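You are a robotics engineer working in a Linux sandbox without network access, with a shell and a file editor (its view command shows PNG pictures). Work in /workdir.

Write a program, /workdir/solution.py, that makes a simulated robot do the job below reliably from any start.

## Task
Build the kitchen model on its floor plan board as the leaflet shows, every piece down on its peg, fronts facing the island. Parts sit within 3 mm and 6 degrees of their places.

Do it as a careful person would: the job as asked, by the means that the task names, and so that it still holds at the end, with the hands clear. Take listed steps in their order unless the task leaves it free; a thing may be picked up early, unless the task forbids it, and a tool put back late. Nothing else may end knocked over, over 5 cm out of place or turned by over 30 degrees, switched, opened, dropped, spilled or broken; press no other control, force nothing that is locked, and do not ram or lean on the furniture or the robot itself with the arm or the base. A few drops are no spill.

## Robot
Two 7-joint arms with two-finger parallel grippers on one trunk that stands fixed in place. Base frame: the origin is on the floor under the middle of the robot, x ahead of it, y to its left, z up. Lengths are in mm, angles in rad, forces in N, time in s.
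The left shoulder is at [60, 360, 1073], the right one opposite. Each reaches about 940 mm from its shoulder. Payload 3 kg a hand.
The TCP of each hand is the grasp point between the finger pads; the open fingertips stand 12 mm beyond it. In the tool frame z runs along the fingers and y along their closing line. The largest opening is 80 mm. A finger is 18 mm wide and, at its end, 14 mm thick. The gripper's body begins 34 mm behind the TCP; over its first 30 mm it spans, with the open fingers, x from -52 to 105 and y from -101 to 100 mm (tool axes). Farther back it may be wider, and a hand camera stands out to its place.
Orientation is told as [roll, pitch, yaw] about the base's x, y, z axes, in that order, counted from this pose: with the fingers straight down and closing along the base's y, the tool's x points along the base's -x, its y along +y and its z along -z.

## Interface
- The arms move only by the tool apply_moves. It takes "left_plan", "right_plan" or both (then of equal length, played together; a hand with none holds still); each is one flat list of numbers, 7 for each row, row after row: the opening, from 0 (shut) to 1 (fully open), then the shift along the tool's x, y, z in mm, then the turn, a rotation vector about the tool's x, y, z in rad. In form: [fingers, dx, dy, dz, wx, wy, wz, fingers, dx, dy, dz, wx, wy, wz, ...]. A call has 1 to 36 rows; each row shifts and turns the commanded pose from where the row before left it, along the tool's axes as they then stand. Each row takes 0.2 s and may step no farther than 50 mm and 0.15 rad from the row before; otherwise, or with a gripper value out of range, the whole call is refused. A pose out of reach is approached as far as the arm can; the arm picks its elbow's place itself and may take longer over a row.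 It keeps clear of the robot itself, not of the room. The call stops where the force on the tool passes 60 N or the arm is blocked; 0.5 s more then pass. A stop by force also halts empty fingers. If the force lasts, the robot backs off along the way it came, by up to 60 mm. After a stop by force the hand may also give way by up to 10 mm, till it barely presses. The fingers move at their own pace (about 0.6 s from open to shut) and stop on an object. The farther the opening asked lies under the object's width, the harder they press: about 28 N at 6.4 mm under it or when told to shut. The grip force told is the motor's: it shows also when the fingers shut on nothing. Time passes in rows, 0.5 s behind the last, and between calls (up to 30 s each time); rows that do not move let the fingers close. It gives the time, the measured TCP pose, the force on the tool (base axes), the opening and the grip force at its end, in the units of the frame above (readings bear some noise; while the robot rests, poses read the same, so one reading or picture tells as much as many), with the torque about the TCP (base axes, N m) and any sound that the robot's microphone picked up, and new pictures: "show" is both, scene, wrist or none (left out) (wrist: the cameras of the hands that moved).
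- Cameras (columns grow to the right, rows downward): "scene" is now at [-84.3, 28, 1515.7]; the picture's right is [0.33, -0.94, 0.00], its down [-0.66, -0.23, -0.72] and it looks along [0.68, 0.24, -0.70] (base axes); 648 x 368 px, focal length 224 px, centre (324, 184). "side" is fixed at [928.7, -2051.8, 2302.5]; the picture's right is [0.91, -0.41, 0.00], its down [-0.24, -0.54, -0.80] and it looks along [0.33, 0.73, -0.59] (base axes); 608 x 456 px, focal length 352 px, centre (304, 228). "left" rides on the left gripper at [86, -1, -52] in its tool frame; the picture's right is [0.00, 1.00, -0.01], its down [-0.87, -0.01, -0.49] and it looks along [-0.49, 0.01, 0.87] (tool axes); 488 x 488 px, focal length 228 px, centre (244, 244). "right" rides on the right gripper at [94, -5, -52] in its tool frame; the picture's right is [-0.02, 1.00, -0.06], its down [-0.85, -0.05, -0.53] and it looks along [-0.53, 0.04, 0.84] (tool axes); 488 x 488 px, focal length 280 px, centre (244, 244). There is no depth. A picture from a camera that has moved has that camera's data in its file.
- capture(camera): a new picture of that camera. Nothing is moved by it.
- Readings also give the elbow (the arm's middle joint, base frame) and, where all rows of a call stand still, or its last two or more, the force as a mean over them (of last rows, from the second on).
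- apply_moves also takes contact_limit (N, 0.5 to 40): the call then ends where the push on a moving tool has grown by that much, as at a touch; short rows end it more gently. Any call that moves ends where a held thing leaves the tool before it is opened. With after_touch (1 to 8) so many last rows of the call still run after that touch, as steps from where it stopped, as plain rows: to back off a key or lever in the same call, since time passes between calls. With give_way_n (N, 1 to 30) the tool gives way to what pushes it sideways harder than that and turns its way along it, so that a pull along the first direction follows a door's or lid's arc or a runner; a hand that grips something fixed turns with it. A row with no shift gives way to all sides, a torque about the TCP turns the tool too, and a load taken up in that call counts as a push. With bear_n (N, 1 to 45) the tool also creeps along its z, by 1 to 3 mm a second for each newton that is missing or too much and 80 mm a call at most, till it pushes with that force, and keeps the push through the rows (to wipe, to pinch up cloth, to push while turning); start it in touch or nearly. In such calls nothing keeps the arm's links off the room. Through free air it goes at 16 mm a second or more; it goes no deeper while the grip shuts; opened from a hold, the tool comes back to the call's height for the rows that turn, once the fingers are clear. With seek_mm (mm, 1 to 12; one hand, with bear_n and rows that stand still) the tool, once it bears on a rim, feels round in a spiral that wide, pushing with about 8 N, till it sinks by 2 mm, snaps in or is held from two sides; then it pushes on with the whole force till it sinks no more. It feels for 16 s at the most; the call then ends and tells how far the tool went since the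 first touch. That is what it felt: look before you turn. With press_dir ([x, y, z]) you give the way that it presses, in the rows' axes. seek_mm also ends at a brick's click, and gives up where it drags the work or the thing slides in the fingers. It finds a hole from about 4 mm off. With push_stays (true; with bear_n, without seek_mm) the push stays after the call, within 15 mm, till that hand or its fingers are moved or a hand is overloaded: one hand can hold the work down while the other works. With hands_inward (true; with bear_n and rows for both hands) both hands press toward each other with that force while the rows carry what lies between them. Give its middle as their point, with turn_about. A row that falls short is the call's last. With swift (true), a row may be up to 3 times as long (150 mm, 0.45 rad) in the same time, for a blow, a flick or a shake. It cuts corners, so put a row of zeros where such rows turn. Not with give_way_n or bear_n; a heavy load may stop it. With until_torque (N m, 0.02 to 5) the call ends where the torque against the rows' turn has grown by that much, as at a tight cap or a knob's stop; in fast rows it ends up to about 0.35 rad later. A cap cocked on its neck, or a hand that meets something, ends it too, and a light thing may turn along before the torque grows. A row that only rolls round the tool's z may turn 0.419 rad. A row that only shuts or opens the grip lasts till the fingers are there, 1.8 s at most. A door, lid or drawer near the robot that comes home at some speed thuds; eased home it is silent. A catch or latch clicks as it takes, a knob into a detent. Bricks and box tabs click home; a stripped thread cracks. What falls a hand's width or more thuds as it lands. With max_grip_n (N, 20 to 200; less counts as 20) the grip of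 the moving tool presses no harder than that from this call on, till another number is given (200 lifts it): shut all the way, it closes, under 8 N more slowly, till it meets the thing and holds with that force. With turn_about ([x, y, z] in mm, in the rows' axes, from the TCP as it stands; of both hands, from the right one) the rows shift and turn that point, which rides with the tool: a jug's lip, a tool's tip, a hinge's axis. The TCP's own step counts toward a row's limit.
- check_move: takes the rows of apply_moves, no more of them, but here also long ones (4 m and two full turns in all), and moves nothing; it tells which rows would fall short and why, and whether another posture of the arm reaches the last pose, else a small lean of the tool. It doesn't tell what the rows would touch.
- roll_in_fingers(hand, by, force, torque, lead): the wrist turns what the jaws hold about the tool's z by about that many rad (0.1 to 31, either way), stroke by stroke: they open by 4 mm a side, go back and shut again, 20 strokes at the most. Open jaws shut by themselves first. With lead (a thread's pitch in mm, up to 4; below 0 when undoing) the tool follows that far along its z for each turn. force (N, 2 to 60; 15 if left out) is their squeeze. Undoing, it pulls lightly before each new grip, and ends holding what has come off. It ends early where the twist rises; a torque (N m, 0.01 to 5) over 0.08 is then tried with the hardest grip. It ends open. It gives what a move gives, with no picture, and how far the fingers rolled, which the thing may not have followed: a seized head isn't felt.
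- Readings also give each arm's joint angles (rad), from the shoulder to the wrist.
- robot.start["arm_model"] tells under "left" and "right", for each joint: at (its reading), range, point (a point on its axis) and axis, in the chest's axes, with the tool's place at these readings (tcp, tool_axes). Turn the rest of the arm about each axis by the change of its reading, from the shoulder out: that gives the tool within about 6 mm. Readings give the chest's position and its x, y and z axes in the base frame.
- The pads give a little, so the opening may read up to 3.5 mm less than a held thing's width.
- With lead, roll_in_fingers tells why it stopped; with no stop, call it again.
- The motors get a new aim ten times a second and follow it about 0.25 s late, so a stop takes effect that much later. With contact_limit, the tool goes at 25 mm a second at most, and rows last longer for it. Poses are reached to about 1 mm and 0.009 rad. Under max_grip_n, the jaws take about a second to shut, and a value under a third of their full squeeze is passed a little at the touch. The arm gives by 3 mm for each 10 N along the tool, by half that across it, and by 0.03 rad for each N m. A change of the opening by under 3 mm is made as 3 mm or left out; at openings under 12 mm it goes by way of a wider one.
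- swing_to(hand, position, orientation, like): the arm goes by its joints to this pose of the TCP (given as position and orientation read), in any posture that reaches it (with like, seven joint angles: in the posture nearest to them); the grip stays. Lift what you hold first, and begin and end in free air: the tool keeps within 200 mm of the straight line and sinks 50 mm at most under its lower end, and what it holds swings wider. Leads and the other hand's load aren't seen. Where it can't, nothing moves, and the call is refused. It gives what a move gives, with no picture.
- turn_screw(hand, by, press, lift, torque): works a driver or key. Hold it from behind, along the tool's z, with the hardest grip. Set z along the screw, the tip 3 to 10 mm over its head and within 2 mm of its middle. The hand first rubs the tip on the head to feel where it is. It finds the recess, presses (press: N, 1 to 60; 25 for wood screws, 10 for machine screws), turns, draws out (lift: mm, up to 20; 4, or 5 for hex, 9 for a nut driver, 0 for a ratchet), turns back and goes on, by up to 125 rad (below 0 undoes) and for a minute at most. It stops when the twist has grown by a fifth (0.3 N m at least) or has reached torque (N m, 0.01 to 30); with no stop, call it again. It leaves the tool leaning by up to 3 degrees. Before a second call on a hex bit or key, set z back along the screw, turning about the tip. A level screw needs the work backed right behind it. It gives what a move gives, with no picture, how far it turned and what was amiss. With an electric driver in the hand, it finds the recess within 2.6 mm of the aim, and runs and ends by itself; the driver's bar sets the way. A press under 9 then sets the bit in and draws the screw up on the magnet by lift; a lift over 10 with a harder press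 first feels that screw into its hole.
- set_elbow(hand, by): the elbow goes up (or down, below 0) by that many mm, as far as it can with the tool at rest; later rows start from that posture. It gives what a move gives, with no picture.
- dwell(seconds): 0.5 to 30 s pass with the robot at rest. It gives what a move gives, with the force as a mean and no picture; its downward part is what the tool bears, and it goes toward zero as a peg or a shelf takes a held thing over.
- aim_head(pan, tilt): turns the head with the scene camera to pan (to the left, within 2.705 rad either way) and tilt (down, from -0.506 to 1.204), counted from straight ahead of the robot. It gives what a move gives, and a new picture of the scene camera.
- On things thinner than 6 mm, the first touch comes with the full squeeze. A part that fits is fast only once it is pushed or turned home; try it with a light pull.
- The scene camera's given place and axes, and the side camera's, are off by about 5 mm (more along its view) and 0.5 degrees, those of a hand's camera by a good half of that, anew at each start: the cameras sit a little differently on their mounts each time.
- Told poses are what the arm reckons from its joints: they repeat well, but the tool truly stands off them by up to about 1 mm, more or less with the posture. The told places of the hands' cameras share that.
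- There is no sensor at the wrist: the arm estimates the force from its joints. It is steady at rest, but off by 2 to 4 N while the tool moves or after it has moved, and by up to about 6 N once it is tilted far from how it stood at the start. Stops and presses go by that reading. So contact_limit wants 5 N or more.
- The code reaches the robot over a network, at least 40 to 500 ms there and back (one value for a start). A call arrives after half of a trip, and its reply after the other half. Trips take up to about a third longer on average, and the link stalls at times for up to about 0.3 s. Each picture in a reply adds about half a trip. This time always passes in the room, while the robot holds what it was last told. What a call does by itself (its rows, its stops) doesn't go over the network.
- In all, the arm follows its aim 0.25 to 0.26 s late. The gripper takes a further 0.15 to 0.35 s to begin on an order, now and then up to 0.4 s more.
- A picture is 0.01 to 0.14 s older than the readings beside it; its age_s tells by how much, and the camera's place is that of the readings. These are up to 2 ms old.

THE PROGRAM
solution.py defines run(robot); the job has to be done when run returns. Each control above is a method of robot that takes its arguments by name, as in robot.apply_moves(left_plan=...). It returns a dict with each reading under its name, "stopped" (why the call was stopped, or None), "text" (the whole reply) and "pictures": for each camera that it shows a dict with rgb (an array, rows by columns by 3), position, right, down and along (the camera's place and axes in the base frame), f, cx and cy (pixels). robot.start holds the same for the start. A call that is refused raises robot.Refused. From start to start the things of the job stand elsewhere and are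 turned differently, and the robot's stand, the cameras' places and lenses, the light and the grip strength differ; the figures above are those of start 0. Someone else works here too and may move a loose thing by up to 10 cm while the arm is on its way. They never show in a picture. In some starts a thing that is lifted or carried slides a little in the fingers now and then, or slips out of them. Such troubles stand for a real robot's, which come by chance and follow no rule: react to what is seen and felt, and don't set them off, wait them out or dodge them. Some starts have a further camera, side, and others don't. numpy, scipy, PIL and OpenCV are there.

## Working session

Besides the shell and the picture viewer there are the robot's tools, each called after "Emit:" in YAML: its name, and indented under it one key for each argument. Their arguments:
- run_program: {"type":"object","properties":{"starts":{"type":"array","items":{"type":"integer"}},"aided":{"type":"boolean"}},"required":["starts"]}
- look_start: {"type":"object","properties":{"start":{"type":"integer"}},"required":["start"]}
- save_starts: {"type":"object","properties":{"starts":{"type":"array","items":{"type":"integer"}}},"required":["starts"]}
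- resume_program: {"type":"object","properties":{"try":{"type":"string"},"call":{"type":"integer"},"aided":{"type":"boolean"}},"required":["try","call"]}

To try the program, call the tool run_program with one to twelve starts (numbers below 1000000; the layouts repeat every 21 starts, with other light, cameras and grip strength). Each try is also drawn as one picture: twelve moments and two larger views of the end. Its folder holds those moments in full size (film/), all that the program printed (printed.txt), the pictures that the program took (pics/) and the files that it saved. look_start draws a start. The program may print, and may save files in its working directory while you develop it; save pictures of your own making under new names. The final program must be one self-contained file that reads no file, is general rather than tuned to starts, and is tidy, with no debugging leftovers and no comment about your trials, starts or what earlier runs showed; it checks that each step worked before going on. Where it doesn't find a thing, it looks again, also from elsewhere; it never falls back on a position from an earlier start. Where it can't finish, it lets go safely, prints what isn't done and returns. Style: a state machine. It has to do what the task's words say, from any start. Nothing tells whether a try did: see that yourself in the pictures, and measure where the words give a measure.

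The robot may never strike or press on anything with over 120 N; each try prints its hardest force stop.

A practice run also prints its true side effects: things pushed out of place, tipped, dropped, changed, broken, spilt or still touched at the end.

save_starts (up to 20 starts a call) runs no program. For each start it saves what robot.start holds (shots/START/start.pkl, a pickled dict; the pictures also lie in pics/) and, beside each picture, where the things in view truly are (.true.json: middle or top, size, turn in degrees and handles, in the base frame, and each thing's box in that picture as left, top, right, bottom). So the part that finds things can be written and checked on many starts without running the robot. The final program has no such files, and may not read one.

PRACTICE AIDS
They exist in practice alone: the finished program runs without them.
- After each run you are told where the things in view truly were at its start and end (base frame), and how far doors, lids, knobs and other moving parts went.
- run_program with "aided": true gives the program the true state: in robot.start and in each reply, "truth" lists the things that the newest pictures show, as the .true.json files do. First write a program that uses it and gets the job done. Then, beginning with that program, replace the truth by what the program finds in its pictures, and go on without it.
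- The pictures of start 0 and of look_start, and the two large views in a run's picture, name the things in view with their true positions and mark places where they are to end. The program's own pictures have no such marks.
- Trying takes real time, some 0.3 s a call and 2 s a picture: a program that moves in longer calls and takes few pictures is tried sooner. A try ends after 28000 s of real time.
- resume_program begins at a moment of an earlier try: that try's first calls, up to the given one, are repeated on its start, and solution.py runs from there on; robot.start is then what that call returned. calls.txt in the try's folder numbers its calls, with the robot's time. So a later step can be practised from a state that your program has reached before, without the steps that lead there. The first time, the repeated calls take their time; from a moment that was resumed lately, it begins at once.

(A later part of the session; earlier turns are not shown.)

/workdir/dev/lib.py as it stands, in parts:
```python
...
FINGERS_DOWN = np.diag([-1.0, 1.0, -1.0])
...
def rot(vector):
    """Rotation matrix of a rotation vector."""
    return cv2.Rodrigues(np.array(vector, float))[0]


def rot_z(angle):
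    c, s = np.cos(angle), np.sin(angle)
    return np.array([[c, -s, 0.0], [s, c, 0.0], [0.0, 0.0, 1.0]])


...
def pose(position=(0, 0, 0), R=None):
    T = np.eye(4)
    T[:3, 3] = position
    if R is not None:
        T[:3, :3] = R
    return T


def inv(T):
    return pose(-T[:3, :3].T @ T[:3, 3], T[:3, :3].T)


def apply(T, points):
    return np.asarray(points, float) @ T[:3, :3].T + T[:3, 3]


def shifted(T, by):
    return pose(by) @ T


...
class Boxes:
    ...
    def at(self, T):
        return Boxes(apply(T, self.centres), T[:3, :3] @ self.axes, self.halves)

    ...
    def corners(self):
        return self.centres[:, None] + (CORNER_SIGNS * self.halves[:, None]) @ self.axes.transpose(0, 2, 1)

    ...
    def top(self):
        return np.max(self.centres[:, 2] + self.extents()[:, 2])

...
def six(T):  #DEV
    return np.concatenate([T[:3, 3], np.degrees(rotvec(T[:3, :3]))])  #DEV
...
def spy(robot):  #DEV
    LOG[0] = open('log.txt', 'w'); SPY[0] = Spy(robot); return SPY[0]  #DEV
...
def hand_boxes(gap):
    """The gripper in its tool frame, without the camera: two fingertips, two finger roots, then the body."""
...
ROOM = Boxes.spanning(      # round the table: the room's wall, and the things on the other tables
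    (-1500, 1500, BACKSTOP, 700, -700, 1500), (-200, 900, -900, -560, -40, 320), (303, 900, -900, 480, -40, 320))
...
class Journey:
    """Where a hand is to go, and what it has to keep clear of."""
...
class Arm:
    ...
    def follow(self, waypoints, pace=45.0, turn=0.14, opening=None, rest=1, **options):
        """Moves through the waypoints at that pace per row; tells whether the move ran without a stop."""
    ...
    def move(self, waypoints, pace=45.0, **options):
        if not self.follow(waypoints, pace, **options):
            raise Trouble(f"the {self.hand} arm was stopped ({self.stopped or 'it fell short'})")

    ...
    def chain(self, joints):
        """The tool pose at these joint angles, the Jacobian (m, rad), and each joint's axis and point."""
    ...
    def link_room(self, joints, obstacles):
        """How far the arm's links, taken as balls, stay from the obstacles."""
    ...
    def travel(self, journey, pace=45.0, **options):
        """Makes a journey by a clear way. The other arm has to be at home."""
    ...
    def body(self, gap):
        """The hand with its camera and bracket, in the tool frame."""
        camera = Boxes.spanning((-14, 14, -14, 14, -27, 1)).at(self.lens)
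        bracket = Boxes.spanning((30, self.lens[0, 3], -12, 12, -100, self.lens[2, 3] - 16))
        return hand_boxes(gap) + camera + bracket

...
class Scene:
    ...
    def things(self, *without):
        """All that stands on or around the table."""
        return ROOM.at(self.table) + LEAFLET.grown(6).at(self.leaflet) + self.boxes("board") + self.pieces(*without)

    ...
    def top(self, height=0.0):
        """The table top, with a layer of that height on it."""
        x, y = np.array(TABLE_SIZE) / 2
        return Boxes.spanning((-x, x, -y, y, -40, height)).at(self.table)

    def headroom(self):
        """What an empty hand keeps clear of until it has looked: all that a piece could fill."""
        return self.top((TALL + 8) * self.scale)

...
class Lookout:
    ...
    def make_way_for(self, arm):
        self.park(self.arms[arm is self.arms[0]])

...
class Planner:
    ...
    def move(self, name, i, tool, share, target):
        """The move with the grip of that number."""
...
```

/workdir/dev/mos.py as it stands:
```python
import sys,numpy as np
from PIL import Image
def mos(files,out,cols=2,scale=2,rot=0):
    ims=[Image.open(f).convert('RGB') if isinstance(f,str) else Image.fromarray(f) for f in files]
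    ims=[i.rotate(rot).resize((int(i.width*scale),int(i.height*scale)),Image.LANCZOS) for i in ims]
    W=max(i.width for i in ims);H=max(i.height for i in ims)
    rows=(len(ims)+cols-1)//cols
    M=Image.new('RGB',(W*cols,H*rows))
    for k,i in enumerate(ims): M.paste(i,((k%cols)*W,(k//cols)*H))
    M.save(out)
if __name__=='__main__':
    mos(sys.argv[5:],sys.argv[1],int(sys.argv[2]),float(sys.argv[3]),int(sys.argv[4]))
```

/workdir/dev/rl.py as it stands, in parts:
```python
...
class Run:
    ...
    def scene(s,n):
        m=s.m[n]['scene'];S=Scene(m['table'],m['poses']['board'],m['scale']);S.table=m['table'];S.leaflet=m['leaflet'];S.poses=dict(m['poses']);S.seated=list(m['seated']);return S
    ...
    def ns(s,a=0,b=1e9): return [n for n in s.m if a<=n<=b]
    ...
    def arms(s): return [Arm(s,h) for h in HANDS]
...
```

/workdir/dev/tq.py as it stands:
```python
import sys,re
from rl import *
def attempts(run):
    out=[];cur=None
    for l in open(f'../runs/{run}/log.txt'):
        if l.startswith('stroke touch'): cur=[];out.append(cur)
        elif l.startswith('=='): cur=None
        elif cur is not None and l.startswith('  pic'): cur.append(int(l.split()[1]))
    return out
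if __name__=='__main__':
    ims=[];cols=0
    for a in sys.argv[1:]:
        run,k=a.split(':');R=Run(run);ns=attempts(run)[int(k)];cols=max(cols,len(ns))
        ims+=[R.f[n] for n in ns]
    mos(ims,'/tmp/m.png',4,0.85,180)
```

```bash
cd /workdir/dev; cat > exp4.py <<'EOF'

class Test(Job):
    def search(self):
        S, arm = self.scene, self.arms[0]
        self.lookout.make_way_for(arm)
        arm.opening = 0
        print('table', six(S.table))
        for x in (-120, 120):
            R = S.table[:3, :3] @ rot([0.85, 0, 0]) @ rot_z(np.pi / 2) @ FINGERS_DOWN
            T = pose(apply(S.table, (x, 455, 170)), R)
            arm.travel(Journey(T, arm.body(10), S.things() + S.top(), (), S.headroom()))
            arm.follow([shifted(T, 90 * S.table[:3, 1])], 3, rest=0, contact_limit=8)
            print(x, bool(arm.stopped), hand_boxes(0)[:2].at(inv(S.table) @ arm.tool).corners()[..., 1].max().round(1), arm.force)
            arm.move([T])
        return None
def run(robot):
    Test(spy(robot)).run()
EOF
cat lib.py exp4.py > ../solution.py; cat src/35_hunt.py
```

```text
def best_shots(shots, shape, T, blockers, count=6):
    """A few shots that show the shape from close by and from different sides."""
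    points = apply(T, shape.middle + 0.4 * CORNER_SIGNS * shape.size)
    shares = np.array([shot.sees(points, blockers, 6).mean() for shot in shots])
    rays = np.array([shot.eye - points.mean(0) for shot in shots]).reshape(-1, 3)
    worth, chosen = np.sqrt(shares) / np.maximum(np.linalg.norm(rays, axis=1), 200), []
    while len(chosen) < count and worth.max(initial=0) > bool(chosen) / 900:
        i = worth.argmax()
        chosen.append(shots[i])
        worth *= np.clip(np.linalg.norm(unit(rays) - unit(rays[i]), axis=1) / 0.6, 0, 1) ** 0.5
    return chosen


def upright(T):
    return T[2, 2] > 0.99


def settle(shots, name, shape, guess, blockers):
    """The fits near a guess, tried also turned by quarters, the best first: merit and pose."""
    middle, fits = apply(guess, shape.middle), []
    shots = best_shots(shots, shape, guess, blockers, 7)
    sides = np.sort(shape.size[np.argsort(np.abs(guess[2, :3]))[:2]])
    alike = turns_alike(name) if abs(guess[2, 2]) > 0.99 else 1
    propped = name == "wall" and guess[2, 1] > 0.9
    spread = [4, 4, 3 * propped, 0.08 * propped, 0.08 * propped, 0.15 * (alike < 3)]
    for yaw in np.arange(0, 6.2 / alike, np.pi / 2 if sides[1] < 1.3 * sides[0] else np.pi)[:1 if propped else 4]:
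        T = fit_pose(shots, shape, nudged(guess, np.array([0, 0, 0, 0, 0, yaw]), middle), blockers, spread, (4, 2.5, 1.5))
        fits.append((merit_of(shots, shape, T, blockers), T))
    return sorted(fits, key=lambda fit: -fit[0])


def refit(shots, name, shape, T, blockers):
    """The fit near a pose: at its height and lean, unless the shots clearly show others. Gives merit and pose."""
    yaw = 0.1 * (turns_alike(name) < 3 or not upright(T))
    level = fit_pose(shots, shape, T, blockers, [3, 3, 0, 0, 0, yaw], (5, 3, 1.5))
    merit = merit_of(shots, shape, level, blockers, True)
    leans = [np.zeros(3), *(0.2 * QUARTERS @ rot_z(-yaw_of(T)))][:1 if merit > 0.6 else 5]
    guesses = [nudged(level, np.array([0, 0, 2 * lean.any(), *lean]), apply(level, shape.middle)) for lean in leans]
    leaning = max((fit_pose(shots, shape, guess, blockers, [4, 4, 5, 0.15, 0.15, yaw], (8, 6, 4, 2.5, 1.5))
                   for guess in guesses), key=lambda fit: merit_of(shots, shape, fit, blockers))
    other = merit_of(shots, shape, leaning, blockers, True)
    log("  refit", name, len(shots), merit, other, six(inv(level) @ leaning))  #DEV
    return (other, leaning) if other > max(merit + 0.15, 0.4) else (merit, level)


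def sag_of(shape, held, down):
    """How far a held piece can slide that way (in the tool frame) and still be between the pads."""
    return np.clip(8 - np.min(apply(held, shape.hull) @ down), 0, 30)


def fit_slide(shot, shape, held, blockers):
    """The pose of a held piece in the tool frame if the shot clearly shows that it has slid, else None."""
    down = unit(-shot.tool[2, :3] * [1, 0, 1])

    def fitted(drop, turn, spread, reaches):
        guess = shot.tool @ pose(R=rot([0, turn, 0])) @ shifted(held, drop * down)
        return fit_pose([shot], shape, guess, blockers, spread, reaches, shot.tool)

    def likelihood(fit):
        change = inv(shot.tool) @ fit @ inv(held)
        drop = max(0, change[:3, 3] @ down)
        return (merit_of([shot], shape, fit, blockers) - np.sum((change[:3, 3] - drop * down) ** 2) / 25 ** 2
                - min(drop, 8) / 250 - (apart(change, np.eye(4))[1] / 1.5) ** 2)

    starts = [(0, turn) for turn in (0, -0.15, 0.15, -0.3, 0.3)]
    starts += itertools.product(np.arange(5, sag_of(shape, held, down), 6), (0, -0.2, 0.2))
    kept = fitted(0, 0, [0.3, 0.3, 0.3, 0.002, 0.004, 0.002], (3, 2, 1.5))
    slid = max([kept] + [fitted(*start, [3, 0.3, 3, 0.002, 0.1, 0.002], (12, 8, 5, 3, 1.5)) for start in starts], key=likelihood)
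    before, after = (merit_of([shot], shape, fit, blockers, True) for fit in (kept, slid))
    now = pinched(inv(shot.tool) @ slid @ inv(held)) @ held
    moved = np.linalg.norm(apply(now, shape.hull) - apply(held, shape.hull), axis=1).max()
    log("held", before, six(inv(shot.tool) @ kept @ inv(held)), after, six(now @ inv(held)), moved)  #DEV
    fit_slide.last = before, after, moved, now  #DEV
    return now if moved > 1.8 and after > max(before + 0.1, 0.45) else None


class Search:
    """Looks for pieces in a set of shots, wherever these show nothing that is known already."""

    STEP, MARGIN = 2.5, 60

    def __init__(self, shots, scene):
        self.shots, self.scene = shots, scene
        half = np.array(TABLE_SIZE) / 2 + 10
        self.grid = np.float32(apply(scene.table, level_grid(-half, half, self.STEP, 0)) * [1, 1, 0])
        self.free = [shot.free_of(scene.screens() + scene.boxes("board")[1:]) for shot in shots]
        self.soft = [cv2.GaussianBlur(shot.rgb, (0, 0), 1.0) for shot in shots]
        self._layers = {}

    def layer(self, tone, height):
        """For each place at that height, how much the shots show that tone there, or which way their edges run.

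        The map has an empty margin round the grid.
        """
        key = tone, 3 * round(height / 3)
        if key not in self._layers:
            points, total, weights = self.grid + key[1] * UP, 0.0, 0.03
            for shot, free, soft in zip(self.shots, self.free, self.soft):
                pixels = shot.project(points)
                weight = sample(free, pixels) * np.minimum(1, 300 / np.linalg.norm(points - shot.eye, axis=2)) ** 3
                if tone == "edge":
                    dy, dx = np.gradient(np.log(np.float32(sample(soft, pixels)) + 20), axis=(0, 1))
                    values = np.sum((dx + 1j * dy) ** 2, 2) / (np.sum(dx * dx + dy * dy, 2) + 0.045 ** 2)
                else:
                    values = shot.likeness(tone, pixels)
                total, weights = total + weight * values, weights + weight
            self._layers[key] = np.pad(total / weights, self.MARGIN).astype(np.complex64 if tone == "edge" else np.float32)
        return self._layers[key]

    def filled(self, shape, T):
        """For each place, how well the key part of a shape that rests like T could have its middle there."""
        box, tone = shape.key[0].at(T), shape.key[1]
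        if box.top() < shape.boxes.at(T).top() - 10 and tone == "dark":
            return ndimage.gaussian_filter(self.layer("plain", box.top()), 6)
        tones = ("dark", "stone") if tone == "dark" else (tone,)
        shares = (0.85 if "plain" in shape.tones else -0.55, 0.85)
        low, high = (np.minimum(1, sum(self.layer(tone, box.centres[0, 2] + share * box.extents()[0, 2])
                                       for tone in tones)) for share in shares)
        blur = 0.45 * box.extents()[0, :2].min() / self.STEP
        return ndimage.gaussian_filter(np.sqrt(low * high), blur, mode="constant")

    def guesses(self, name, R, floor, count):
        """Rough poses of a piece that rests at that height with orientation R, bar a turn, each with a score."""
        shape = self.scene.kit[name]
        T = shape.resting(R, floor * UP)
        T = shifted(T, -shape.key[0].at(T).centres[0] * [1, 1, 0])
        filled = self.filled(shape, T)[self.MARGIN:-self.MARGIN, self.MARGIN:-self.MARGIN]
        rows, columns = np.nonzero(filled > 0.35)
        places = self.grid[rows, columns] + shape.key[0].at(T).centres
        free = self.scene.pieces("rest").distances(places) > 0.3 * shape.size.min()
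        free &= (self.scene.floor_at(places) < floor + 2) & (self.scene.floor_at(places, 25) > floor - 11)
        rows, columns = rows[free], columns[free]
        rims = shape.samples[np.abs(shape.samples[:, 1] @ R[2]) < 0.4]
        rims = rims[~shape.cores.hide(shape.middle + 1e5 * R[2], rims[:, 0])]
        rims = rims[::max(1, len(rims) // 48)]
        points, tangents = apply(T, rims[:, 0]), rims[:, 1] @ R.T @ [1, 1j, 0]
        weights = np.where((rims[:, 2:4] @ R[2]).max(1) > 0.9, 1.0, 0.6)
        layers = [self.layer("edge", z).ravel() for z in points[:, 2]]
        patches = shape.skin[:, 1] @ R[2] > 0.9
        patches &= ~np.isin(shape.skin_tones, (shape.key[1], "plain", "stone"))
        spots = apply(T, shape.skin[patches, 0])
        tones = [self.layer(tone, z).ravel() for tone, z in zip(shape.skin_tones[patches], spots[:, 2])]
        stride = self.grid.shape[1] + 2 * self.MARGIN
        cells = (rows + self.MARGIN) * stride + columns + self.MARGIN
        alike = max(turns_alike(name), 2 * (name in CABINETS)) if abs(R[2, 2]) > 0.99 else 1
        yaws = np.arange(0, 6.27 / alike, min(0.26, 8 / np.linalg.norm(np.abs(R[:2]) @ shape.size)))
        scores = np.zeros((len(yaws), len(cells)), np.float32)
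        for score, turn in zip(scores, np.exp(1j * yaws)):
            offsets = np.round(points @ [1, 1j, 0] * turn / self.STEP)
            for layer, offset, way in zip(layers, offsets, np.complex64(weights * np.conj(tangents * turn) ** 2)):
                score -= (layer[cells + int(offset.imag * stride + offset.real)] * way).real
            for layer, offset in zip(tones, np.round(spots @ [1, 1j, 0] * turn / self.STEP)):
                score += 0.4 * weights.sum() / len(spots) * layer[cells + int(offset.imag * stride + offset.real)]
        best = (0.1 + scores.max(0) / weights.sum()) * np.minimum(filled[rows, columns], 0.6 if len(spots) else 0.8)
        for _ in range(min(count, len(cells))):
            i = best.argmax()
            if best[i] > 0.05:
                turn = self.scene.table[:3, :3] @ rot_z(yaws[scores[:, i].argmax()])
                yield best[i], pose(self.grid[rows[i], columns[i]], turn) @ T
            best[np.hypot(rows - rows[i], columns - columns[i]) * self.STEP < max(22, 0.4 * np.median(shape.size))] = 0

    def candidates(self, name, ways, count):
        """The best fits of a piece that rests in one of these ways (orientation, height): merit and pose."""
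        guesses = sorted((g for way in ways for g in self.guesses(name, *way, count)), key=lambda g: -g[0])
        return [settle(self.shots, name, self.scene.kit[name], T, self.scene.screens())[0]
                for score, T in guesses[:count + len(ways)] if score > 0.45 * guesses[0][0]]

    def plausible(self, name, merit, T):
        """A fit mustn't run into a known piece, and one of a fallen piece has to be the more striking."""
        return (merit > (0.17 if upright(T) or name == "wall" else 0.3)
                and self.scene.kit[name].cores.at(T).gap(self.scene.pieces("rest", *STOOLS)) > -5)

    def find(self, names, ways):
        """Shares the places that fit out among pieces that look alike; gives merit and pose by name."""
        found = [(merit, i, T) for i, name in enumerate(names)
                 for merit, T in self.candidates(name, ways(name), len(names) + 1) if self.plausible(name, merit, T)]
        sites, best = [], {}
        for merit, i, T in sorted(found, key=lambda fit: -fit[0]):
            boxes = self.scene.boxes(names[i], T)
            j = next((j for j, site in enumerate(sites) if site.gap(boxes) < -3), len(sites))
            sites += [boxes] * (j == len(sites))
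            best.setdefault((i, j), (merit, T))
        merits = np.zeros((len(names), len(sites)))
        for (i, j), (merit, _) in best.items():
            merits[i, j] = merit
        log(names, merits.round(2).tolist())  #DEV
        return {names[i]: best[i, j] for i, j in zip(*linear_sum_assignment(-merits)) if (i, j) in best}
```

Emit:
run_program:
  starts: [22,26,29,34,20,21]
  aided: true

```text
start 22: the program ran to its end; ended at 108 s after 63 calls; force stops 0; side effects: none; picture: runs/018_start22/film.png
truly, at the start (base frame, mm): floor plan board middle [625.0, 108.0, 764.0], turned -81.0 degrees; corner block middle [476.0, 472.0, 773.0], turned 29.0 degrees; narrow cabinet block middle [569.0, -150.0, 773.0], turned 25.0 degrees; drawer block middle [560.0, -295.0, 773.0], turned 10.0 degrees; dishwasher block middle [720.0, -136.0, 773.0], turned -104.0 degrees; sink block middle [418.0, 266.0, 773.0], turned 149.0 degrees; wide cabinet block middle [501.0, 382.0, 773.0], turned 11.0 degrees; microwave block middle [599.0, 363.0, 806.0], turned -59.0 degrees; fridge block middle [681.0, 326.0, 806.0], turned 130.0 degrees; oven block middle [561.0, 300.0, 806.0], turned 126.0 degrees; pantry block middle [502.0, 273.0, 806.0], turned 102.0 degrees; cupboard wall block middle [856.0, 388.0, 773.0], turned -168.0 degrees; island block middle [479.0, -223.0, 772.0], turned -89.0 degrees; model island slab middle [634.0, -274.0, 757.0], turned -178.0 degrees; hob block middle [653.0, -199.0, 754.0], turned 0.0 degrees; model bowl piece middle [750.0, -228.0, 757.0], turned -68.0 degrees
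truly, at the end (base frame, mm): floor plan board middle [625.0, 108.0, 764.0], turned -81.0 degrees; corner block middle [476.0, 472.0, 773.0], turned 29.0 degrees; narrow cabinet block middle [569.0, -150.0, 773.0], turned 25.0 degrees; drawer block middle [560.0, -295.0, 773.0], turned 10.0 degrees; dishwasher block middle [720.0, -136.0, 773.0], turned -104.0 degrees; sink block middle [418.0, 266.0, 773.0], turned 149.0 degrees; wide cabinet block middle [501.0, 382.0, 773.0], turned 11.0 degrees; microwave block middle [599.0, 363.0, 806.0], turned -59.0 degrees; fridge block middle [681.0, 326.0, 806.0], turned 130.0 degrees; oven block middle [561.0, 300.0, 806.0], turned 126.0 degrees; pantry block middle [502.0, 273.0, 806.0], turned 102.0 degrees; cupboard wall block middle [856.0, 388.0, 773.0], turned -168.0 degrees; island block middle [479.0, -223.0, 772.0], turned -89.0 degrees; model island slab middle [634.0, -274.0, 757.0], turned -178.0 degrees; hob block middle [653.0, -199.0, 754.0], turned 0.0 degrees; model stool piece middle [459.0, -88.0, 769.0], turned -86.0 degrees
table [685.01 107.23 748.49   0.     0.     6.17]
-120 True 511.3 [-4.4 -0.4 -0.8]
120 True 512.1 [-3.5  0.  -2.4]

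start 26: the program ran to its end; ended at 164 s after 106 calls; force stops 0; side effects: none; picture: runs/018_start26/film.png
truly, at the start (base frame, mm): floor plan board middle [770.0, 227.0, 747.0], turned -89.0 degrees; corner block middle [553.0, 522.0, 756.0], turned 133.0 degrees; narrow cabinet block middle [569.0, -35.0, 756.0], turned 151.0 degrees; drawer block middle [615.0, 145.0, 756.0], turned -85.0 degrees; dishwasher block middle [702.0, 482.0, 756.0], turned -157.0 degrees; sink block middle [559.0, 59.0, 756.0], turned -111.0 degrees; wide cabinet block middle [736.0, -41.0, 756.0], turned -173.0 degrees; microwave block middle [947.0, 398.0, 788.0], turned -175.0 degrees; fridge block middle [566.0, 300.0, 788.0], turned -46.0 degrees; oven block middle [693.0, 589.0, 788.0], turned 168.0 degrees; pantry block middle [621.0, 490.0, 788.0], turned 44.0 degrees; cupboard wall block middle [847.0, 544.0, 747.0], turned -111.0 degrees; island block middle [623.0, -241.0, 754.0], turned 137.0 degrees; model island slab middle [830.0, 1.0, 740.0], turned 82.0 degrees; hob block middle [751.0, -104.0, 737.0], turned 143.0 degrees; model bowl piece middle [771.0, 10.0, 740.0], turned 100.0 degrees
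truly, at the end (base frame, mm): floor plan board middle [770.0, 227.0, 747.0], turned -89.0 degrees; corner block middle [553.0, 522.0, 756.0], turned 133.0 degrees; narrow cabinet block middle [569.0, -35.0, 756.0], turned 151.0 degrees; drawer block middle [615.0, 145.0, 756.0], turned -85.0 degrees; dishwasher block middle [702.0, 482.0, 756.0], turned -157.0 degrees; sink block middle [559.0, 59.0, 756.0], turned -111.0 degrees; wide cabinet block middle [736.0, -41.0, 756.0], turned -173.0 degrees; microwave block middle [947.0, 398.0, 788.0], turned -175.0 degrees; fridge block middle [566.0, 300.0, 788.0], turned -46.0 degrees; oven block middle [693.0, 589.0, 788.0], turned 168.0 degrees; pantry block middle [621.0, 490.0, 788.0], turned 44.0 degrees; cupboard wall block middle [847.0, 544.0, 747.0], turned -111.0 degrees; island block middle [623.0, -241.0, 754.0], turned 137.0 degrees; model island slab middle [830.0, 1.0, 740.0], turned 82.0 degrees; hob block middle [751.0, -104.0, 737.0], turned 143.0 degrees; model bowl piece middle [771.0, 10.0, 740.0], turned 100.0 degrees
table [820.67 197.22 731.75   0.     0.     0.71]
-120 True 506.0 [ 0.3 -2.  -1.1]
search: the left arm has no clear way
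table [820.67 197.22 731.75   0.     0.     0.71]
-120 True 506.1 [-0.2 -3.7 -2.7]
search: the left arm has no clear way
table [820.67 197.22 731.75   0.     0.     0.71]
-120 True 506.2 [-0.7 -1.4  0. ]
search: the left arm has no clear way
table [820.67 197.22 731.75   0.     0.     0.71]
-120 True 506.2 [-1.2 -2.9 -0.7]
search: the left arm has no clear way
table [820.67 197.22 731.75   0.     0.     0.71]
-120 True 506.4 [ 0.5 -3.6  0.7]
search: the left arm has no clear way
table [820.67 197.22 731.75   0.     0.     0.71]
-120 True 506.1 [-0.3 -4.  -1.4]
search: the left arm has no clear way
table [820.67 197.22 731.75   0.     0.     0.71]
-120 True 506.1 [-1.2 -4.6  0.2]
search: the left arm has no clear way
table [820.67 197.22 731.75   0.     0.     0.71]
-120 True 506.1 [ 0.  -2.2 -0.4]
search: the left arm has no clear way
table [820.67 197.22 731.75   0.     0.     0.71]
-120 True 506.2 [ 0.7 -3.4 -1.1]
search: the left arm has no clear way
table [820.67 197.22 731.75   0.     0.     0.71]
-120 True 506.1 [ 0.7 -2.7 -0.1]
search: the left arm has no clear way
Not on their pegs: corner, narrow cabinet, drawers, dishwasher, sink, wide cabinet, wall, microwave, fridge, oven, pantry, island, slab, bowl, hob, left stool, right stool

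start 29: the program ran to its end; ended at 167 s after 109 calls; force stops 0; side effects: none; picture: runs/018_start29/film.png
truly, at the start (base frame, mm): floor plan board middle [687.0, 196.0, 754.0], turned 12.0 degrees; corner block middle [642.0, 569.0, 764.0], turned 110.0 degrees; narrow cabinet block middle [570.0, -218.0, 764.0], turned -162.0 degrees; drawer block middle [853.0, -59.0, 764.0], turned -58.0 degrees; dishwasher block middle [712.0, 428.0, 764.0], turned -64.0 degrees; sink block middle [658.0, 484.0, 764.0], turned -141.0 degrees; wide cabinet block middle [610.0, -141.0, 764.0], turned 55.0 degrees; microwave block middle [614.0, 339.0, 795.0], turned -169.0 degrees; fridge block middle [562.0, 518.0, 795.0], turned 26.0 degrees; oven block middle [571.0, 410.0, 795.0], turned 43.0 degrees; pantry block middle [604.0, 634.0, 795.0], turned -72.0 degrees; cupboard wall block middle [908.0, 471.0, 752.0], turned 3.0 degrees; island block middle [679.0, -170.0, 762.0], turned 55.0 degrees; model island slab middle [756.0, -28.0, 748.0], turned -93.0 degrees; hob block middle [840.0, -134.0, 745.0], turned -15.0 degrees; model bowl piece middle [788.0, -98.0, 748.0], turned 165.0 degrees
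truly, at the end (base frame, mm): floor plan board middle [687.0, 196.0, 754.0], turned 12.0 degrees; corner block middle [642.0, 569.0, 764.0], turned 110.0 degrees; narrow cabinet block middle [570.0, -218.0, 764.0], turned -162.0 degrees; drawer block middle [853.0, -59.0, 764.0], turned -58.0 degrees; dishwasher block middle [712.0, 428.0, 764.0], turned -64.0 degrees; sink block middle [658.0, 484.0, 764.0], turned -141.0 degrees; wide cabinet block middle [610.0, -141.0, 764.0], turned 55.0 degrees; microwave block middle [614.0, 339.0, 795.0], turned -169.0 degrees; fridge block middle [562.0, 518.0, 795.0], turned 26.0 degrees; oven block middle [571.0, 410.0, 795.0], turned 43.0 degrees; pantry block middle [604.0, 634.0, 795.0], turned -72.0 degrees; cupboard wall block middle [908.0, 471.0, 752.0], turned 3.0 degrees; island block middle [679.0, -170.0, 762.0], turned 55.0 degrees; model island slab middle [756.0, -28.0, 748.0], turned -93.0 degrees; hob block middle [840.0, -134.0, 745.0], turned -15.0 degrees; model stool piece middle [635.0, -48.0, 759.0], turned 162.0 degrees
table [798.   226.74 739.84   0.     0.     3.21]
-120 True 509.9 [0.5 0.9 0.2]
search: the left arm has no clear way
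table [798.   226.74 739.84   0.     0.     3.21]
-120 True 509.8 [ 0.6  1.1 -1.8]
search: the left arm has no clear way
table [798.   226.74 739.84   0.     0.     3.21]
-120 True 509.9 [ 1.   1.  -1.1]
search: the left arm has no clear way
table [798.   226.74 739.84   0.     0.     3.21]
-120 True 509.8 [ 0.5  0.8 -0.8]
search: the left arm has no clear way
table [798.   226.74 739.84   0.     0.     3.21]
-120 True 509.8 [ 0.6  1.1 -1.8]
search: the left arm has no clear way
table [798.   226.74 739.84   0.     0.     3.21]
-120 True 509.9 [ 1.7  0.4 -1.7]
search: the left arm has no clear way
table [798.   226.74 739.84   0.     0.     3.21]
-120 True 509.8 [-0.1 -0.2 -1.4]
search: the left arm has no clear way
table [798.   226.74 739.84   0.     0.     3.21]
-120 True 509.6 [ 1.7 -0.3 -0.8]
search: the left arm has no clear way
table [798.   226.74 739.84   0.     0.     3.21]
-120 True 509.9 [ 1.2  0.8 -1.2]
search: the left arm has no clear way
table [798.   226.74 739.84   0.     0.     3.21]
-120 True 509.7 [ 1.1  1.5 -0.9]
search: the left arm has no clear way
Not on their pegs: corner, narrow cabinet, drawers, dishwasher, sink, wide cabinet, wall, microwave, fridge, oven, pantry, island, slab, bowl, hob, left stool, right stool

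start 34: the program ran to its end; ended at 107 s after 63 calls; force stops 0; side effects: none; picture: runs/018_start34/film.png
truly, at the start (base frame, mm): floor plan board middle [549.0, 107.0, 759.0], turned 153.0 degrees; corner block middle [440.0, 517.0, 767.0], turned 112.0 degrees; narrow cabinet block middle [496.0, -252.0, 767.0], turned -16.0 degrees; drawer block middle [384.0, -231.0, 767.0], turned 26.0 degrees; dishwasher block middle [653.0, 430.0, 767.0], turned -126.0 degrees; sink block middle [355.0, 412.0, 767.0], turned -103.0 degrees; wide cabinet block middle [420.0, -164.0, 767.0], turned -127.0 degrees; microwave block middle [350.0, 138.0, 797.0], turned 5.0 degrees; fridge block middle [382.0, 253.0, 797.0], turned -159.0 degrees; oven block middle [370.0, 350.0, 797.0], turned -156.0 degrees; pantry block middle [436.0, 442.0, 797.0], turned -55.0 degrees; cupboard wall block middle [637.0, 336.0, 763.0], turned -169.0 degrees; island block middle [600.0, -268.0, 766.0], turned 108.0 degrees; model island slab middle [559.0, -122.0, 753.0], turned -80.0 degrees; hob block middle [636.0, -126.0, 750.0], turned -82.0 degrees; model bowl piece middle [436.0, -211.0, 752.0], turned -158.0 degrees
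truly, at the end (base frame, mm): floor plan board middle [549.0, 107.0, 759.0], turned 153.0 degrees; narrow cabinet block middle [496.0, -252.0, 767.0], turned -16.0 degrees; drawer block middle [384.0, -231.0, 767.0], turned 26.0 degrees; dishwasher block middle [653.0, 430.0, 767.0], turned -126.0 degrees; sink block middle [355.0, 412.0, 767.0], turned -103.0 degrees; wide cabinet block middle [420.0, -164.0, 767.0], turned -127.0 degrees; microwave block middle [350.0, 138.0, 797.0], turned 5.0 degrees; fridge block middle [382.0, 253.0, 797.0], turned -159.0 degrees; oven block middle [370.0, 350.0, 797.0], turned -156.0 degrees; pantry block middle [436.0, 442.0, 797.0], turned -55.0 degrees; cupboard wall block middle [637.0, 336.0, 763.0], turned -169.0 degrees; island block middle [600.0, -268.0, 766.0], turned 108.0 degrees; model island slab middle [559.0, -122.0, 753.0], turned -80.0 degrees; hob block middle [636.0, -126.0, 750.0], turned -82.0 degrees; model bowl piece middle [436.0, -211.0, 752.0], turned -158.0 degrees; model stool piece middle [480.0, -315.0, 763.0], turned 25.0 degrees
table [617.78 103.3  744.96   0.     0.    -0.28]
-120 True 506.0 [ 1.1 -1.4  2.5]
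120 True 506.3 [ 0.9 -0.1  2.4]

start 20: the program ran to its end; ended at 115 s after 65 calls; force stops 0; side effects: none; picture: runs/018_start20/film.png
truly, at the start (base frame, mm): floor plan board middle [526.0, 126.0, 763.0], turned -109.0 degrees; corner block middle [476.0, 411.0, 772.0], turned 29.0 degrees; narrow cabinet block middle [436.0, -88.0, 772.0], turned -146.0 degrees; drawer block middle [350.0, 72.0, 772.0], turned 55.0 degrees; dishwasher block middle [589.0, 464.0, 772.0], turned -8.0 degrees; sink block middle [445.0, -283.0, 772.0], turned 57.0 degrees; wide cabinet block middle [319.0, -250.0, 772.0], turned 42.0 degrees; microwave block middle [494.0, 358.0, 801.0], turned 166.0 degrees; fridge block middle [510.0, 516.0, 801.0], turned -21.0 degrees; oven block middle [782.0, 235.0, 801.0], turned -28.0 degrees; pantry block middle [697.0, 165.0, 801.0], turned 51.0 degrees; cupboard wall block middle [700.0, 353.0, 763.0], turned 170.0 degrees; island block middle [714.0, 449.0, 770.0], turned 163.0 degrees; model island slab middle [558.0, -135.0, 757.0], turned 68.0 degrees; hob block middle [462.0, -174.0, 754.0], turned -109.0 degrees; model bowl piece middle [634.0, -220.0, 757.0], turned -29.0 degrees
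truly, at the end (base frame, mm): floor plan board middle [526.0, 126.0, 763.0], turned -109.0 degrees; corner block middle [476.0, 411.0, 772.0], turned 29.0 degrees; narrow cabinet block middle [436.0, -88.0, 772.0], turned -146.0 degrees; drawer block middle [350.0, 72.0, 772.0], turned 55.0 degrees; dishwasher block middle [589.0, 464.0, 772.0], turned -8.0 degrees; sink block middle [445.0, -283.0, 772.0], turned 57.0 degrees; wide cabinet block middle [319.0, -250.0, 772.0], turned 42.0 degrees; microwave block middle [494.0, 358.0, 801.0], turned 166.0 degrees; fridge block middle [510.0, 516.0, 801.0], turned -21.0 degrees; oven block middle [782.0, 235.0, 801.0], turned -28.0 degrees; pantry block middle [697.0, 165.0, 801.0], turned 51.0 degrees; cupboard wall block middle [700.0, 353.0, 763.0], turned 170.0 degrees; island block middle [714.0, 449.0, 770.0], turned 163.0 degrees; model island slab middle [558.0, -135.0, 757.0], turned 68.0 degrees; hob block middle [462.0, -174.0, 754.0], turned -109.0 degrees; model bowl piece middle [634.0, -220.0, 757.0], turned -29.0 degrees
table [608.29 105.56 750.13   0.     0.    -5.51]
-120 True 503.5 [0.5 0.5 0.8]
120 True 504.2 [-0.5  0.8  0.7]

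start 21: the program ran to its end; ended at 164 s after 108 calls; force stops 0; side effects: none; picture: runs/018_start21/film.png
truly, at the start (base frame, mm): floor plan board middle [744.0, 172.0, 750.0], turned -66.0 degrees; corner block middle [556.0, 383.0, 759.0], turned 31.0 degrees; narrow cabinet block middle [646.0, -46.0, 759.0], turned -64.0 degrees; drawer block middle [557.0, 437.0, 759.0], turned -105.0 degrees; dishwasher block middle [588.0, 181.0, 759.0], turned -94.0 degrees; sink block middle [824.0, -40.0, 759.0], turned -165.0 degrees; wide cabinet block middle [691.0, 417.0, 759.0], turned -169.0 degrees; microwave block middle [691.0, 633.0, 789.0], turned 80.0 degrees; fridge block middle [534.0, 614.0, 789.0], turned -115.0 degrees; oven block middle [704.0, 479.0, 789.0], turned 151.0 degrees; pantry block middle [741.0, 589.0, 789.0], turned 173.0 degrees; cupboard wall block middle [794.0, 398.0, 764.0], turned 55.0 degrees; island block middle [739.0, -83.0, 757.0], turned -102.0 degrees; model island slab middle [695.0, -168.0, 744.0], turned 1.0 degrees; hob block middle [878.0, -54.0, 741.0], turned 94.0 degrees; model bowl piece middle [835.0, -200.0, 744.0], turned 153.0 degrees
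truly, at the end (base frame, mm): floor plan board middle [744.0, 172.0, 750.0], turned -66.0 degrees; corner block middle [556.0, 383.0, 759.0], turned 31.0 degrees; narrow cabinet block middle [646.0, -46.0, 759.0], turned -64.0 degrees; drawer block middle [557.0, 437.0, 759.0], turned -105.0 degrees; dishwasher block middle [588.0, 181.0, 759.0], turned -94.0 degrees; sink block middle [824.0, -40.0, 759.0], turned -165.0 degrees; wide cabinet block middle [691.0, 417.0, 759.0], turned -169.0 degrees; microwave block middle [691.0, 633.0, 789.0], turned 80.0 degrees; fridge block middle [534.0, 614.0, 789.0], turned -115.0 degrees; oven block middle [704.0, 479.0, 789.0], turned 151.0 degrees; pantry block middle [741.0, 589.0, 789.0], turned 173.0 degrees; cupboard wall block middle [794.0, 398.0, 764.0], turned 55.0 degrees; island block middle [739.0, -83.0, 757.0], turned -102.0 degrees; model island slab middle [695.0, -168.0, 744.0], turned 1.0 degrees; hob block middle [878.0, -54.0, 741.0], turned 94.0 degrees; model stool piece middle [636.0, 380.0, 755.0], turned 92.0 degrees
table [829.54 210.92 737.13   0.     0.     6.65]
-120 True 519.8 [-1.5 -1.9  1.6]
search: the left arm has no clear way
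table [829.54 210.92 737.13   0.     0.     6.65]
-120 True 519.6 [ 0.2 -2.6  1.4]
search: the left arm has no clear way
table [829.54 210.92 737.13   0.     0.     6.65]
-120 True 519.7 [-2.8 -2.1  2. ]
search: the left arm has no clear way
table [829.54 210.92 737.13   0.     0.     6.65]
-120 True 519.5 [-0.7 -1.2  1.8]
search: the left arm has no clear way
table [829.54 210.92 737.13   0.     0.     6.65]
-120 True 519.6 [-0.5 -2.2  0.9]
search: the left arm has no clear way
table [829.54 210.92 737.13   0.     0.     6.65]
-120 True 519.6 [-3.9 -4.1  1.7]
search: the left arm has no clear way
table [829.54 210.92 737.13   0.     0.     6.65]
-120 True 519.7 [-2.1 -2.6  2. ]
search: the left arm has no clear way
table [829.54 210.92 737.13   0.     0.     6.65]
-120 True 519.7 [-0.4 -1.1  1.3]
search: the left arm has no clear way
table [829.54 210.92 737.13   0.     0.     6.65]
-120 True 519.8 [-1.2 -1.   1.4]
search: the left arm has no clear way
table [829.54 210.92 737.13   0.     0.     6.65]
-120 True 519.6 [-0.6 -3.6  0.9]
search: the left arm has no clear way
Not on their pegs: corner, narrow cabinet, drawers, dishwasher, sink, wide cabinet, wall, microwave, fridge, oven, pantry, island, slab, bowl, hob, left stool, right stool
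```

```bash
cd /workdir/dev; python3 tq.py 017_start20:0 017_start20:1 017_start20:2 017_start20:3 017_start21:1 017_start21:2; grep -n -B12 "forearm" ../runs/017_start20/log.txt | cut -c1-260; grep -n -A6 "stroke touch" ../runs/017_start21/log.txt | head -12 | cut -c1-200
```

```text
468-[] []
469-[] []
470-[] []
471-[] []
472-  refit wall 6 0.886 0.886 [-0.  0.  0.  0.  0. -0.]
473-  certain? wall [647.38 532.06 756.84  59.53  62.32  75.83] 0.886 0.0 0.0
474-found ['wall'] unsure [] missing []
475-  ERR wall [-0.1  0.  -0.4] yaw 0.2 tilt 78.5 78
476-== CHOOSE t=716.1
477-tipping 4.855 ('slide', np.float64(3.3), np.float64(0.1), np.float64(1.4)) ()
478-== REACH t=716.1
479-swing left [ 0.44 -0.18 -0.65  2.72  0.2   0.09 -3.02] [ 0.45 -0.19 -0.68  2.72  0.16  0.1  -3.  ] [0.25 0.01] t: 728.5
480:TROUBLE REACH the left arm was stopped (stopped in row 1 (left hand): the arm was blocked (forearm on something outside); the commanded pose is now the measured one)
289:stroke touch True [ 0.19  0.31 13.63] [ 0.4 -1.6  3.1]
290-  TRUE moved wall [794.0, 398.0, 764.0] -> [795.0, 397.0, 765.0] 55.0 -> 54.0 tilt 90
291-  pic 246 left
292-TROUBLE SLIDE the left arm was stopped (it fell short)
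293-== RECOVER t=401.6
294-== SEARCH t=403.7
295-  TRUE moved wall [795.0, 397.0, 765.0] -> [815.0, 473.0, 762.0] 54.0 -> 32.0 tilt 88
--
331:stroke touch True [-0.33  0.54  0.43] [ 0.3 -0.1  1.3]
332-  TRUE moved wall [815.0, 473.0, 762.0] -> [820.0, 481.0, 762.0] 32.0 -> 39.0 tilt 65
333-  pic 280 left
334-stroke wiped [ 0.36  0.4  10.07  0.29  0.11  0.07] [ 1.9 -1.   1.5] want [819.05 560.55 751.78] -83.352
```

View /tmp/m.png

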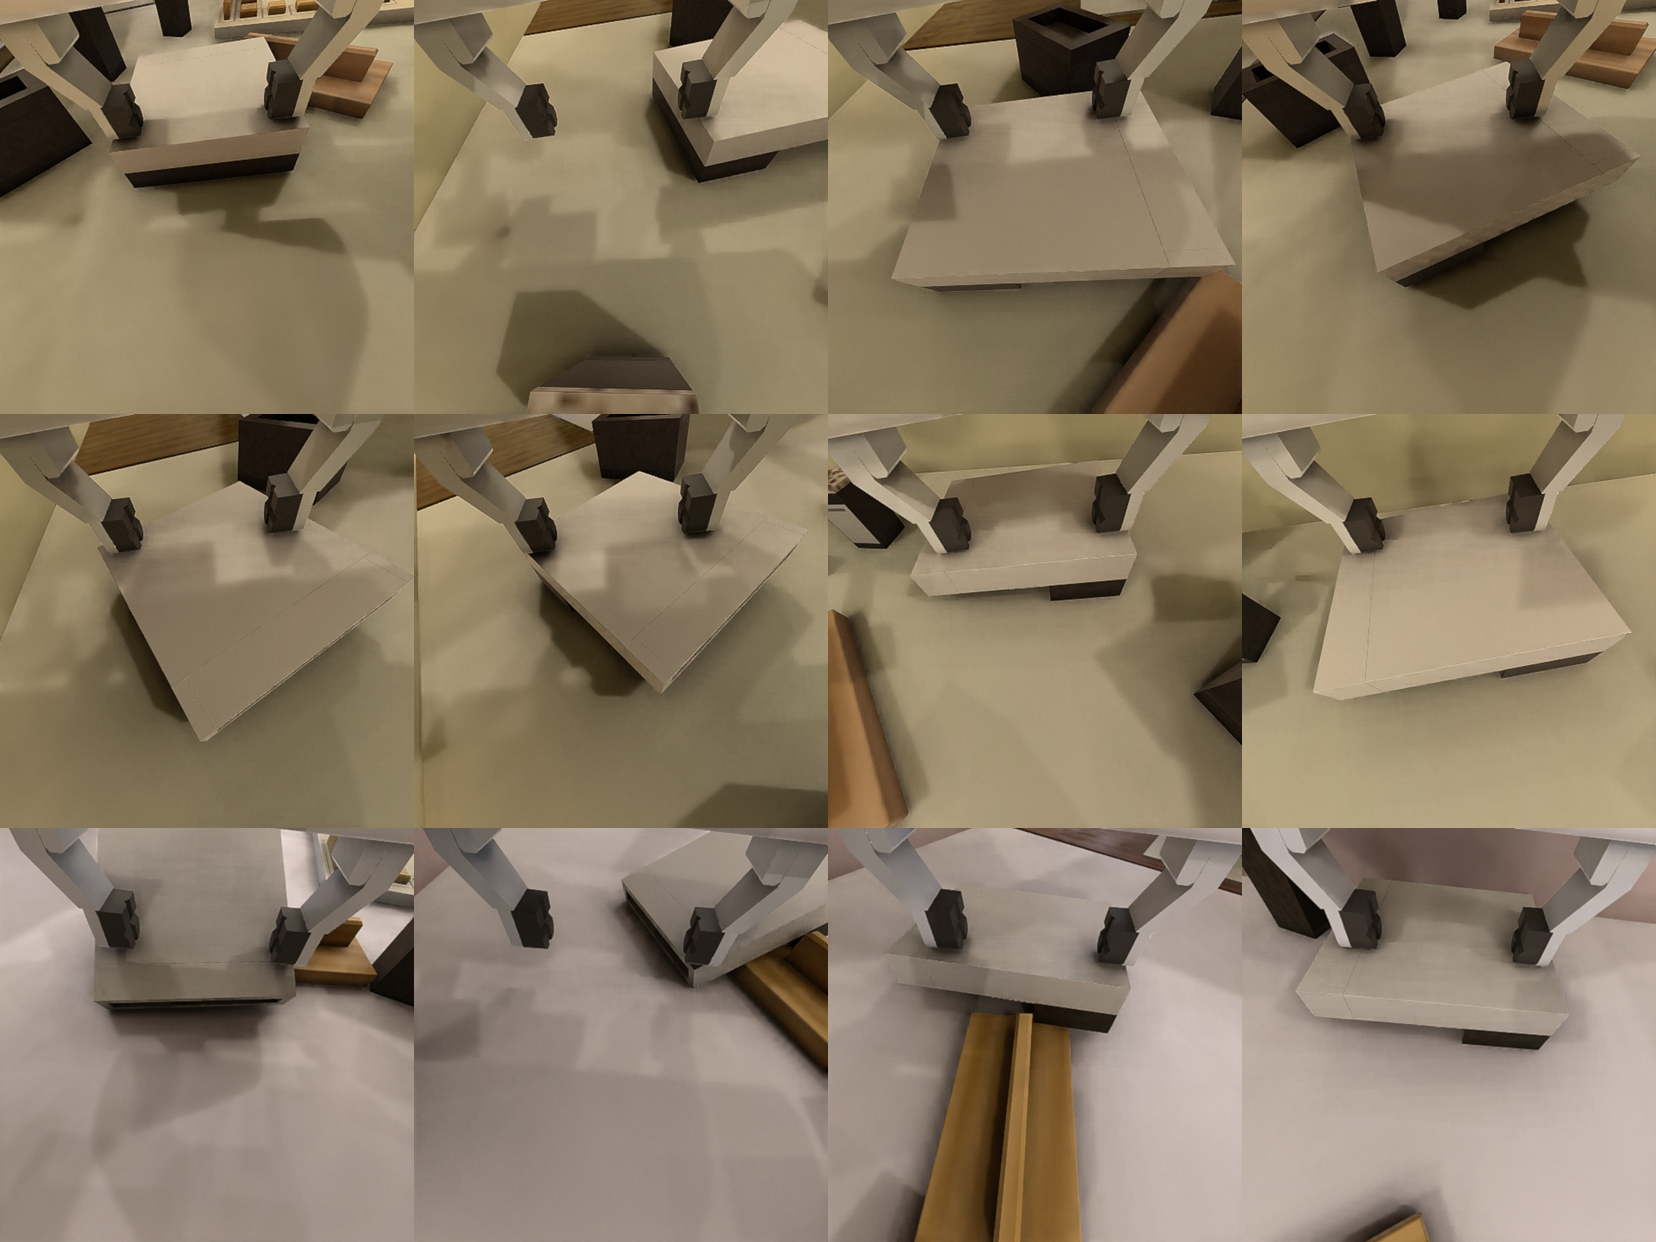

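```bash
cd /workdir/dev; cat > t27.py <<'EOF'
from rl import *
for r in sys.argv[1:]:
    R=Run(r);last=None;print(r)
    for n in R.ns():
        sc=R.m[n]['scene']
        if not sc: continue
        T=sc['poses'].get('rest');k=None if T is None else tuple(np.round(six(T)[[0,1,5]]/2)*2)
        if k!=last: print('  ',n,k and np.array(k),[t['centre'] for t in R.m[n]['truth'] if 'rest' in t['name']]);last=k
EOF
python3 t27.py 017_start21 017_start22 017_start20 017_start34; grep -n "7[123][0-9]\.[0-9]" ../runs/017_start20/calls.txt | cut -c1-260 | head; python3 - <<'EOF'
from rl import *
R=Run('017_start20');a=R.arms()[0];n=R.ns(0,440)[-1];S=R.scene(n)
q=np.array([0.45,-0.19,-0.68,2.72,0.16,0.1,-3.])
t,_,ax,p=a.chain(q);print(six(t),t[:3,2]);print(apply(inv(S.table),p));print(ax);print(a.link_room(q,ROOM.at(S.table)),a.link_room(q,S.things()));print(a.model['range'])
EOF
```

```text
017_start21
   139 [ 670. -308.    6.] []
   240 [ 620. -314. -174.] []
017_start22
   133 [806. 328.  58.] []
   216 [808. 328.  58.] []
017_start20
   140 [616. 328. 132.] []
   195 [618. 328. 132.] []
   275 [616. 328. 132.] []
017_start34
   136 [560. 308.  62.] []
407:407 710.0 s capture
408:408 710.4 s check_move
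409:409 713.0 s apply_moves
410:410 713.3 s capture
411:411 713.7 s check_move
412:412 716.1 s apply_moves
413:413 716.4 s capture
414:414 728.5 s swing_to
415:415 728.8 s check_move
416:416 731.5 s apply_moves
[531.58 464.77 973.3  160.59  45.02  39.62] [ 0.47 -0.02 -0.88]
[[-570.23  200.43  323.03]
 [-570.23  200.43  323.03]
 [-626.24  221.05  633.36]
 [-549.18  247.91  645.47]
 [-275.96  302.78  368.66]
 [-275.96  302.78  368.66]
 [-157.92  347.41  311.61]]
[[ 0.    0.   -1.  ]
 [ 0.43  0.9   0.  ]
 [ 0.17 -0.08 -0.98]
 [-0.22  0.97 -0.12]
 [-0.55 -0.02  0.84]
 [-0.34  0.92 -0.2 ]
 [-0.47  0.02  0.88]]
117.21518686341119 117.21518686341119
[[-2.86  2.86]
 [-1.73  1.73]
 [-2.86  2.86]
 [ 0.1   3.04]
 [-2.86  2.86]
 [-0.58  3.12]
 [-3.65  2.08]]
```

```bash
cd /workdir; ls runs/017_start20/film runs/017_start20/pics | head -30; sed -n 481,492p runs/017_start20/log.txt | cut -c1-200; sed -n 416,422p runs/017_start20/calls.txt; grep -l "something outside" runs/*/log.txt; grep -h -B3 "something outside" runs/01[3-6]*/log.txt | cut -c1-220
```

```text
runs/017_start20/film:
00_0s.png
01_26s.png
02_68s.png
03_98s.png
04_140s.png
05_184s.png
06_290s.png
07_378s.png
08_518s.png
09_647s.png
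10_852s.png
11_930s.png

runs/017_start20/pics:
000_left.json
000_left.png
000_right.json
000_right.png
000_scene.json
000_scene.png
000_side.json
000_side.png
001_left.json
001_left.png
002_right.json
002_right.png
007_left.json
007_left.png
009_left.json
== RECOVER t=731.5
== SEARCH t=732.8
swing left [ 0.83 -0.47 -1.17  2.64 -0.79  0.3  -2.31] [ 0.91 -0.35 -1.29  2.67 -0.77  0.18 -2.31] [0.55 0.  ] t: 734.5
swing left [ 0.62 -0.37 -0.91  2.66 -0.4   0.24 -2.59] [ 0.71 -0.25 -1.03  2.71 -0.34  0.11 -2.63] [0.51 0.  ] t: 736.0
swing left [ 0.41 -0.26 -0.65  2.69 -0.01  0.18 -2.88] [ 0.51 -0.2  -0.75  2.72  0.04  0.1  -2.92] [0.42 0.  ] t: 737.5
swing left [ 0.2  -0.16 -0.39  2.71  0.37  0.11 -3.16] [ 0.23 -0.16 -0.41  2.71  0.33  0.11 -3.13] [0.37 0.01] t: 739.0
  pic 424 left
  pic 427 left
  pic 430 left
  pic 433 left
  pic 436 left
look 251 5 0.807
416 731.5 s apply_moves
417 732.8 s apply_moves
418 734.5 s swing_to
419 736.0 s swing_to
420 737.5 s swing_to
421 739.0 s swing_to
422 739.3 s check_move
runs/008_start4/log.txt
runs/012_start17/log.txt
runs/013_start10/log.txt
runs/014_start1/log.txt
runs/017_start20/log.txt
swing left [-0.07 -0.17 -0.27  2.91 -0.63  0.17 -2.26] [-0.11 -0.15 -0.26  2.91 -0.69  0.16 -2.21] [0.24 0.  ] t: 402.5
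swing left [-0.39 -0.18  0.1   2.93 -0.38  0.14 -2.43] [-0.42 -0.15  0.1   2.93 -0.48  0.13 -2.37] [0.6  0.01] t: 404.1
swing left [-0.7  -0.18  0.48  2.95 -0.14  0.11 -2.61] [-0.73 -0.18  0.51  2.95 -0.12  0.1  -2.62] [0.64 0.  ] t: 405.8
TROUBLE GRASP the left arm was stopped (stopped in row 5 (left hand): the arm was blocked (forearm on something outside); the commanded pose is now the measured one)
--
swing left [ 1.07  0.6  -0.13  1.75 -0.16  0.76  1.87] [ 1.15  0.51 -0.2   1.78 -0.18  0.69  1.88] [0.89 0.  ] t: 1649.2
swing left [ 1.41  0.68 -0.52  1.75  0.18  0.76  1.66] [ 1.45  0.58 -0.54  1.78  0.11  0.69  1.7 ] [0.7  0.01] t: 1651.0
swing left [ 1.75  0.75 -0.91  1.75  0.52  0.76  1.46] [ 1.74  0.74 -0.9   1.76  0.51  0.75  1.46] [0.29 0.  ] t: 1652.7
TROUBLE SEARCH the left arm was stopped (stopped in row 11 (left hand): the arm was blocked (upper arm on something outside); the commanded pose is now the measured one)
```

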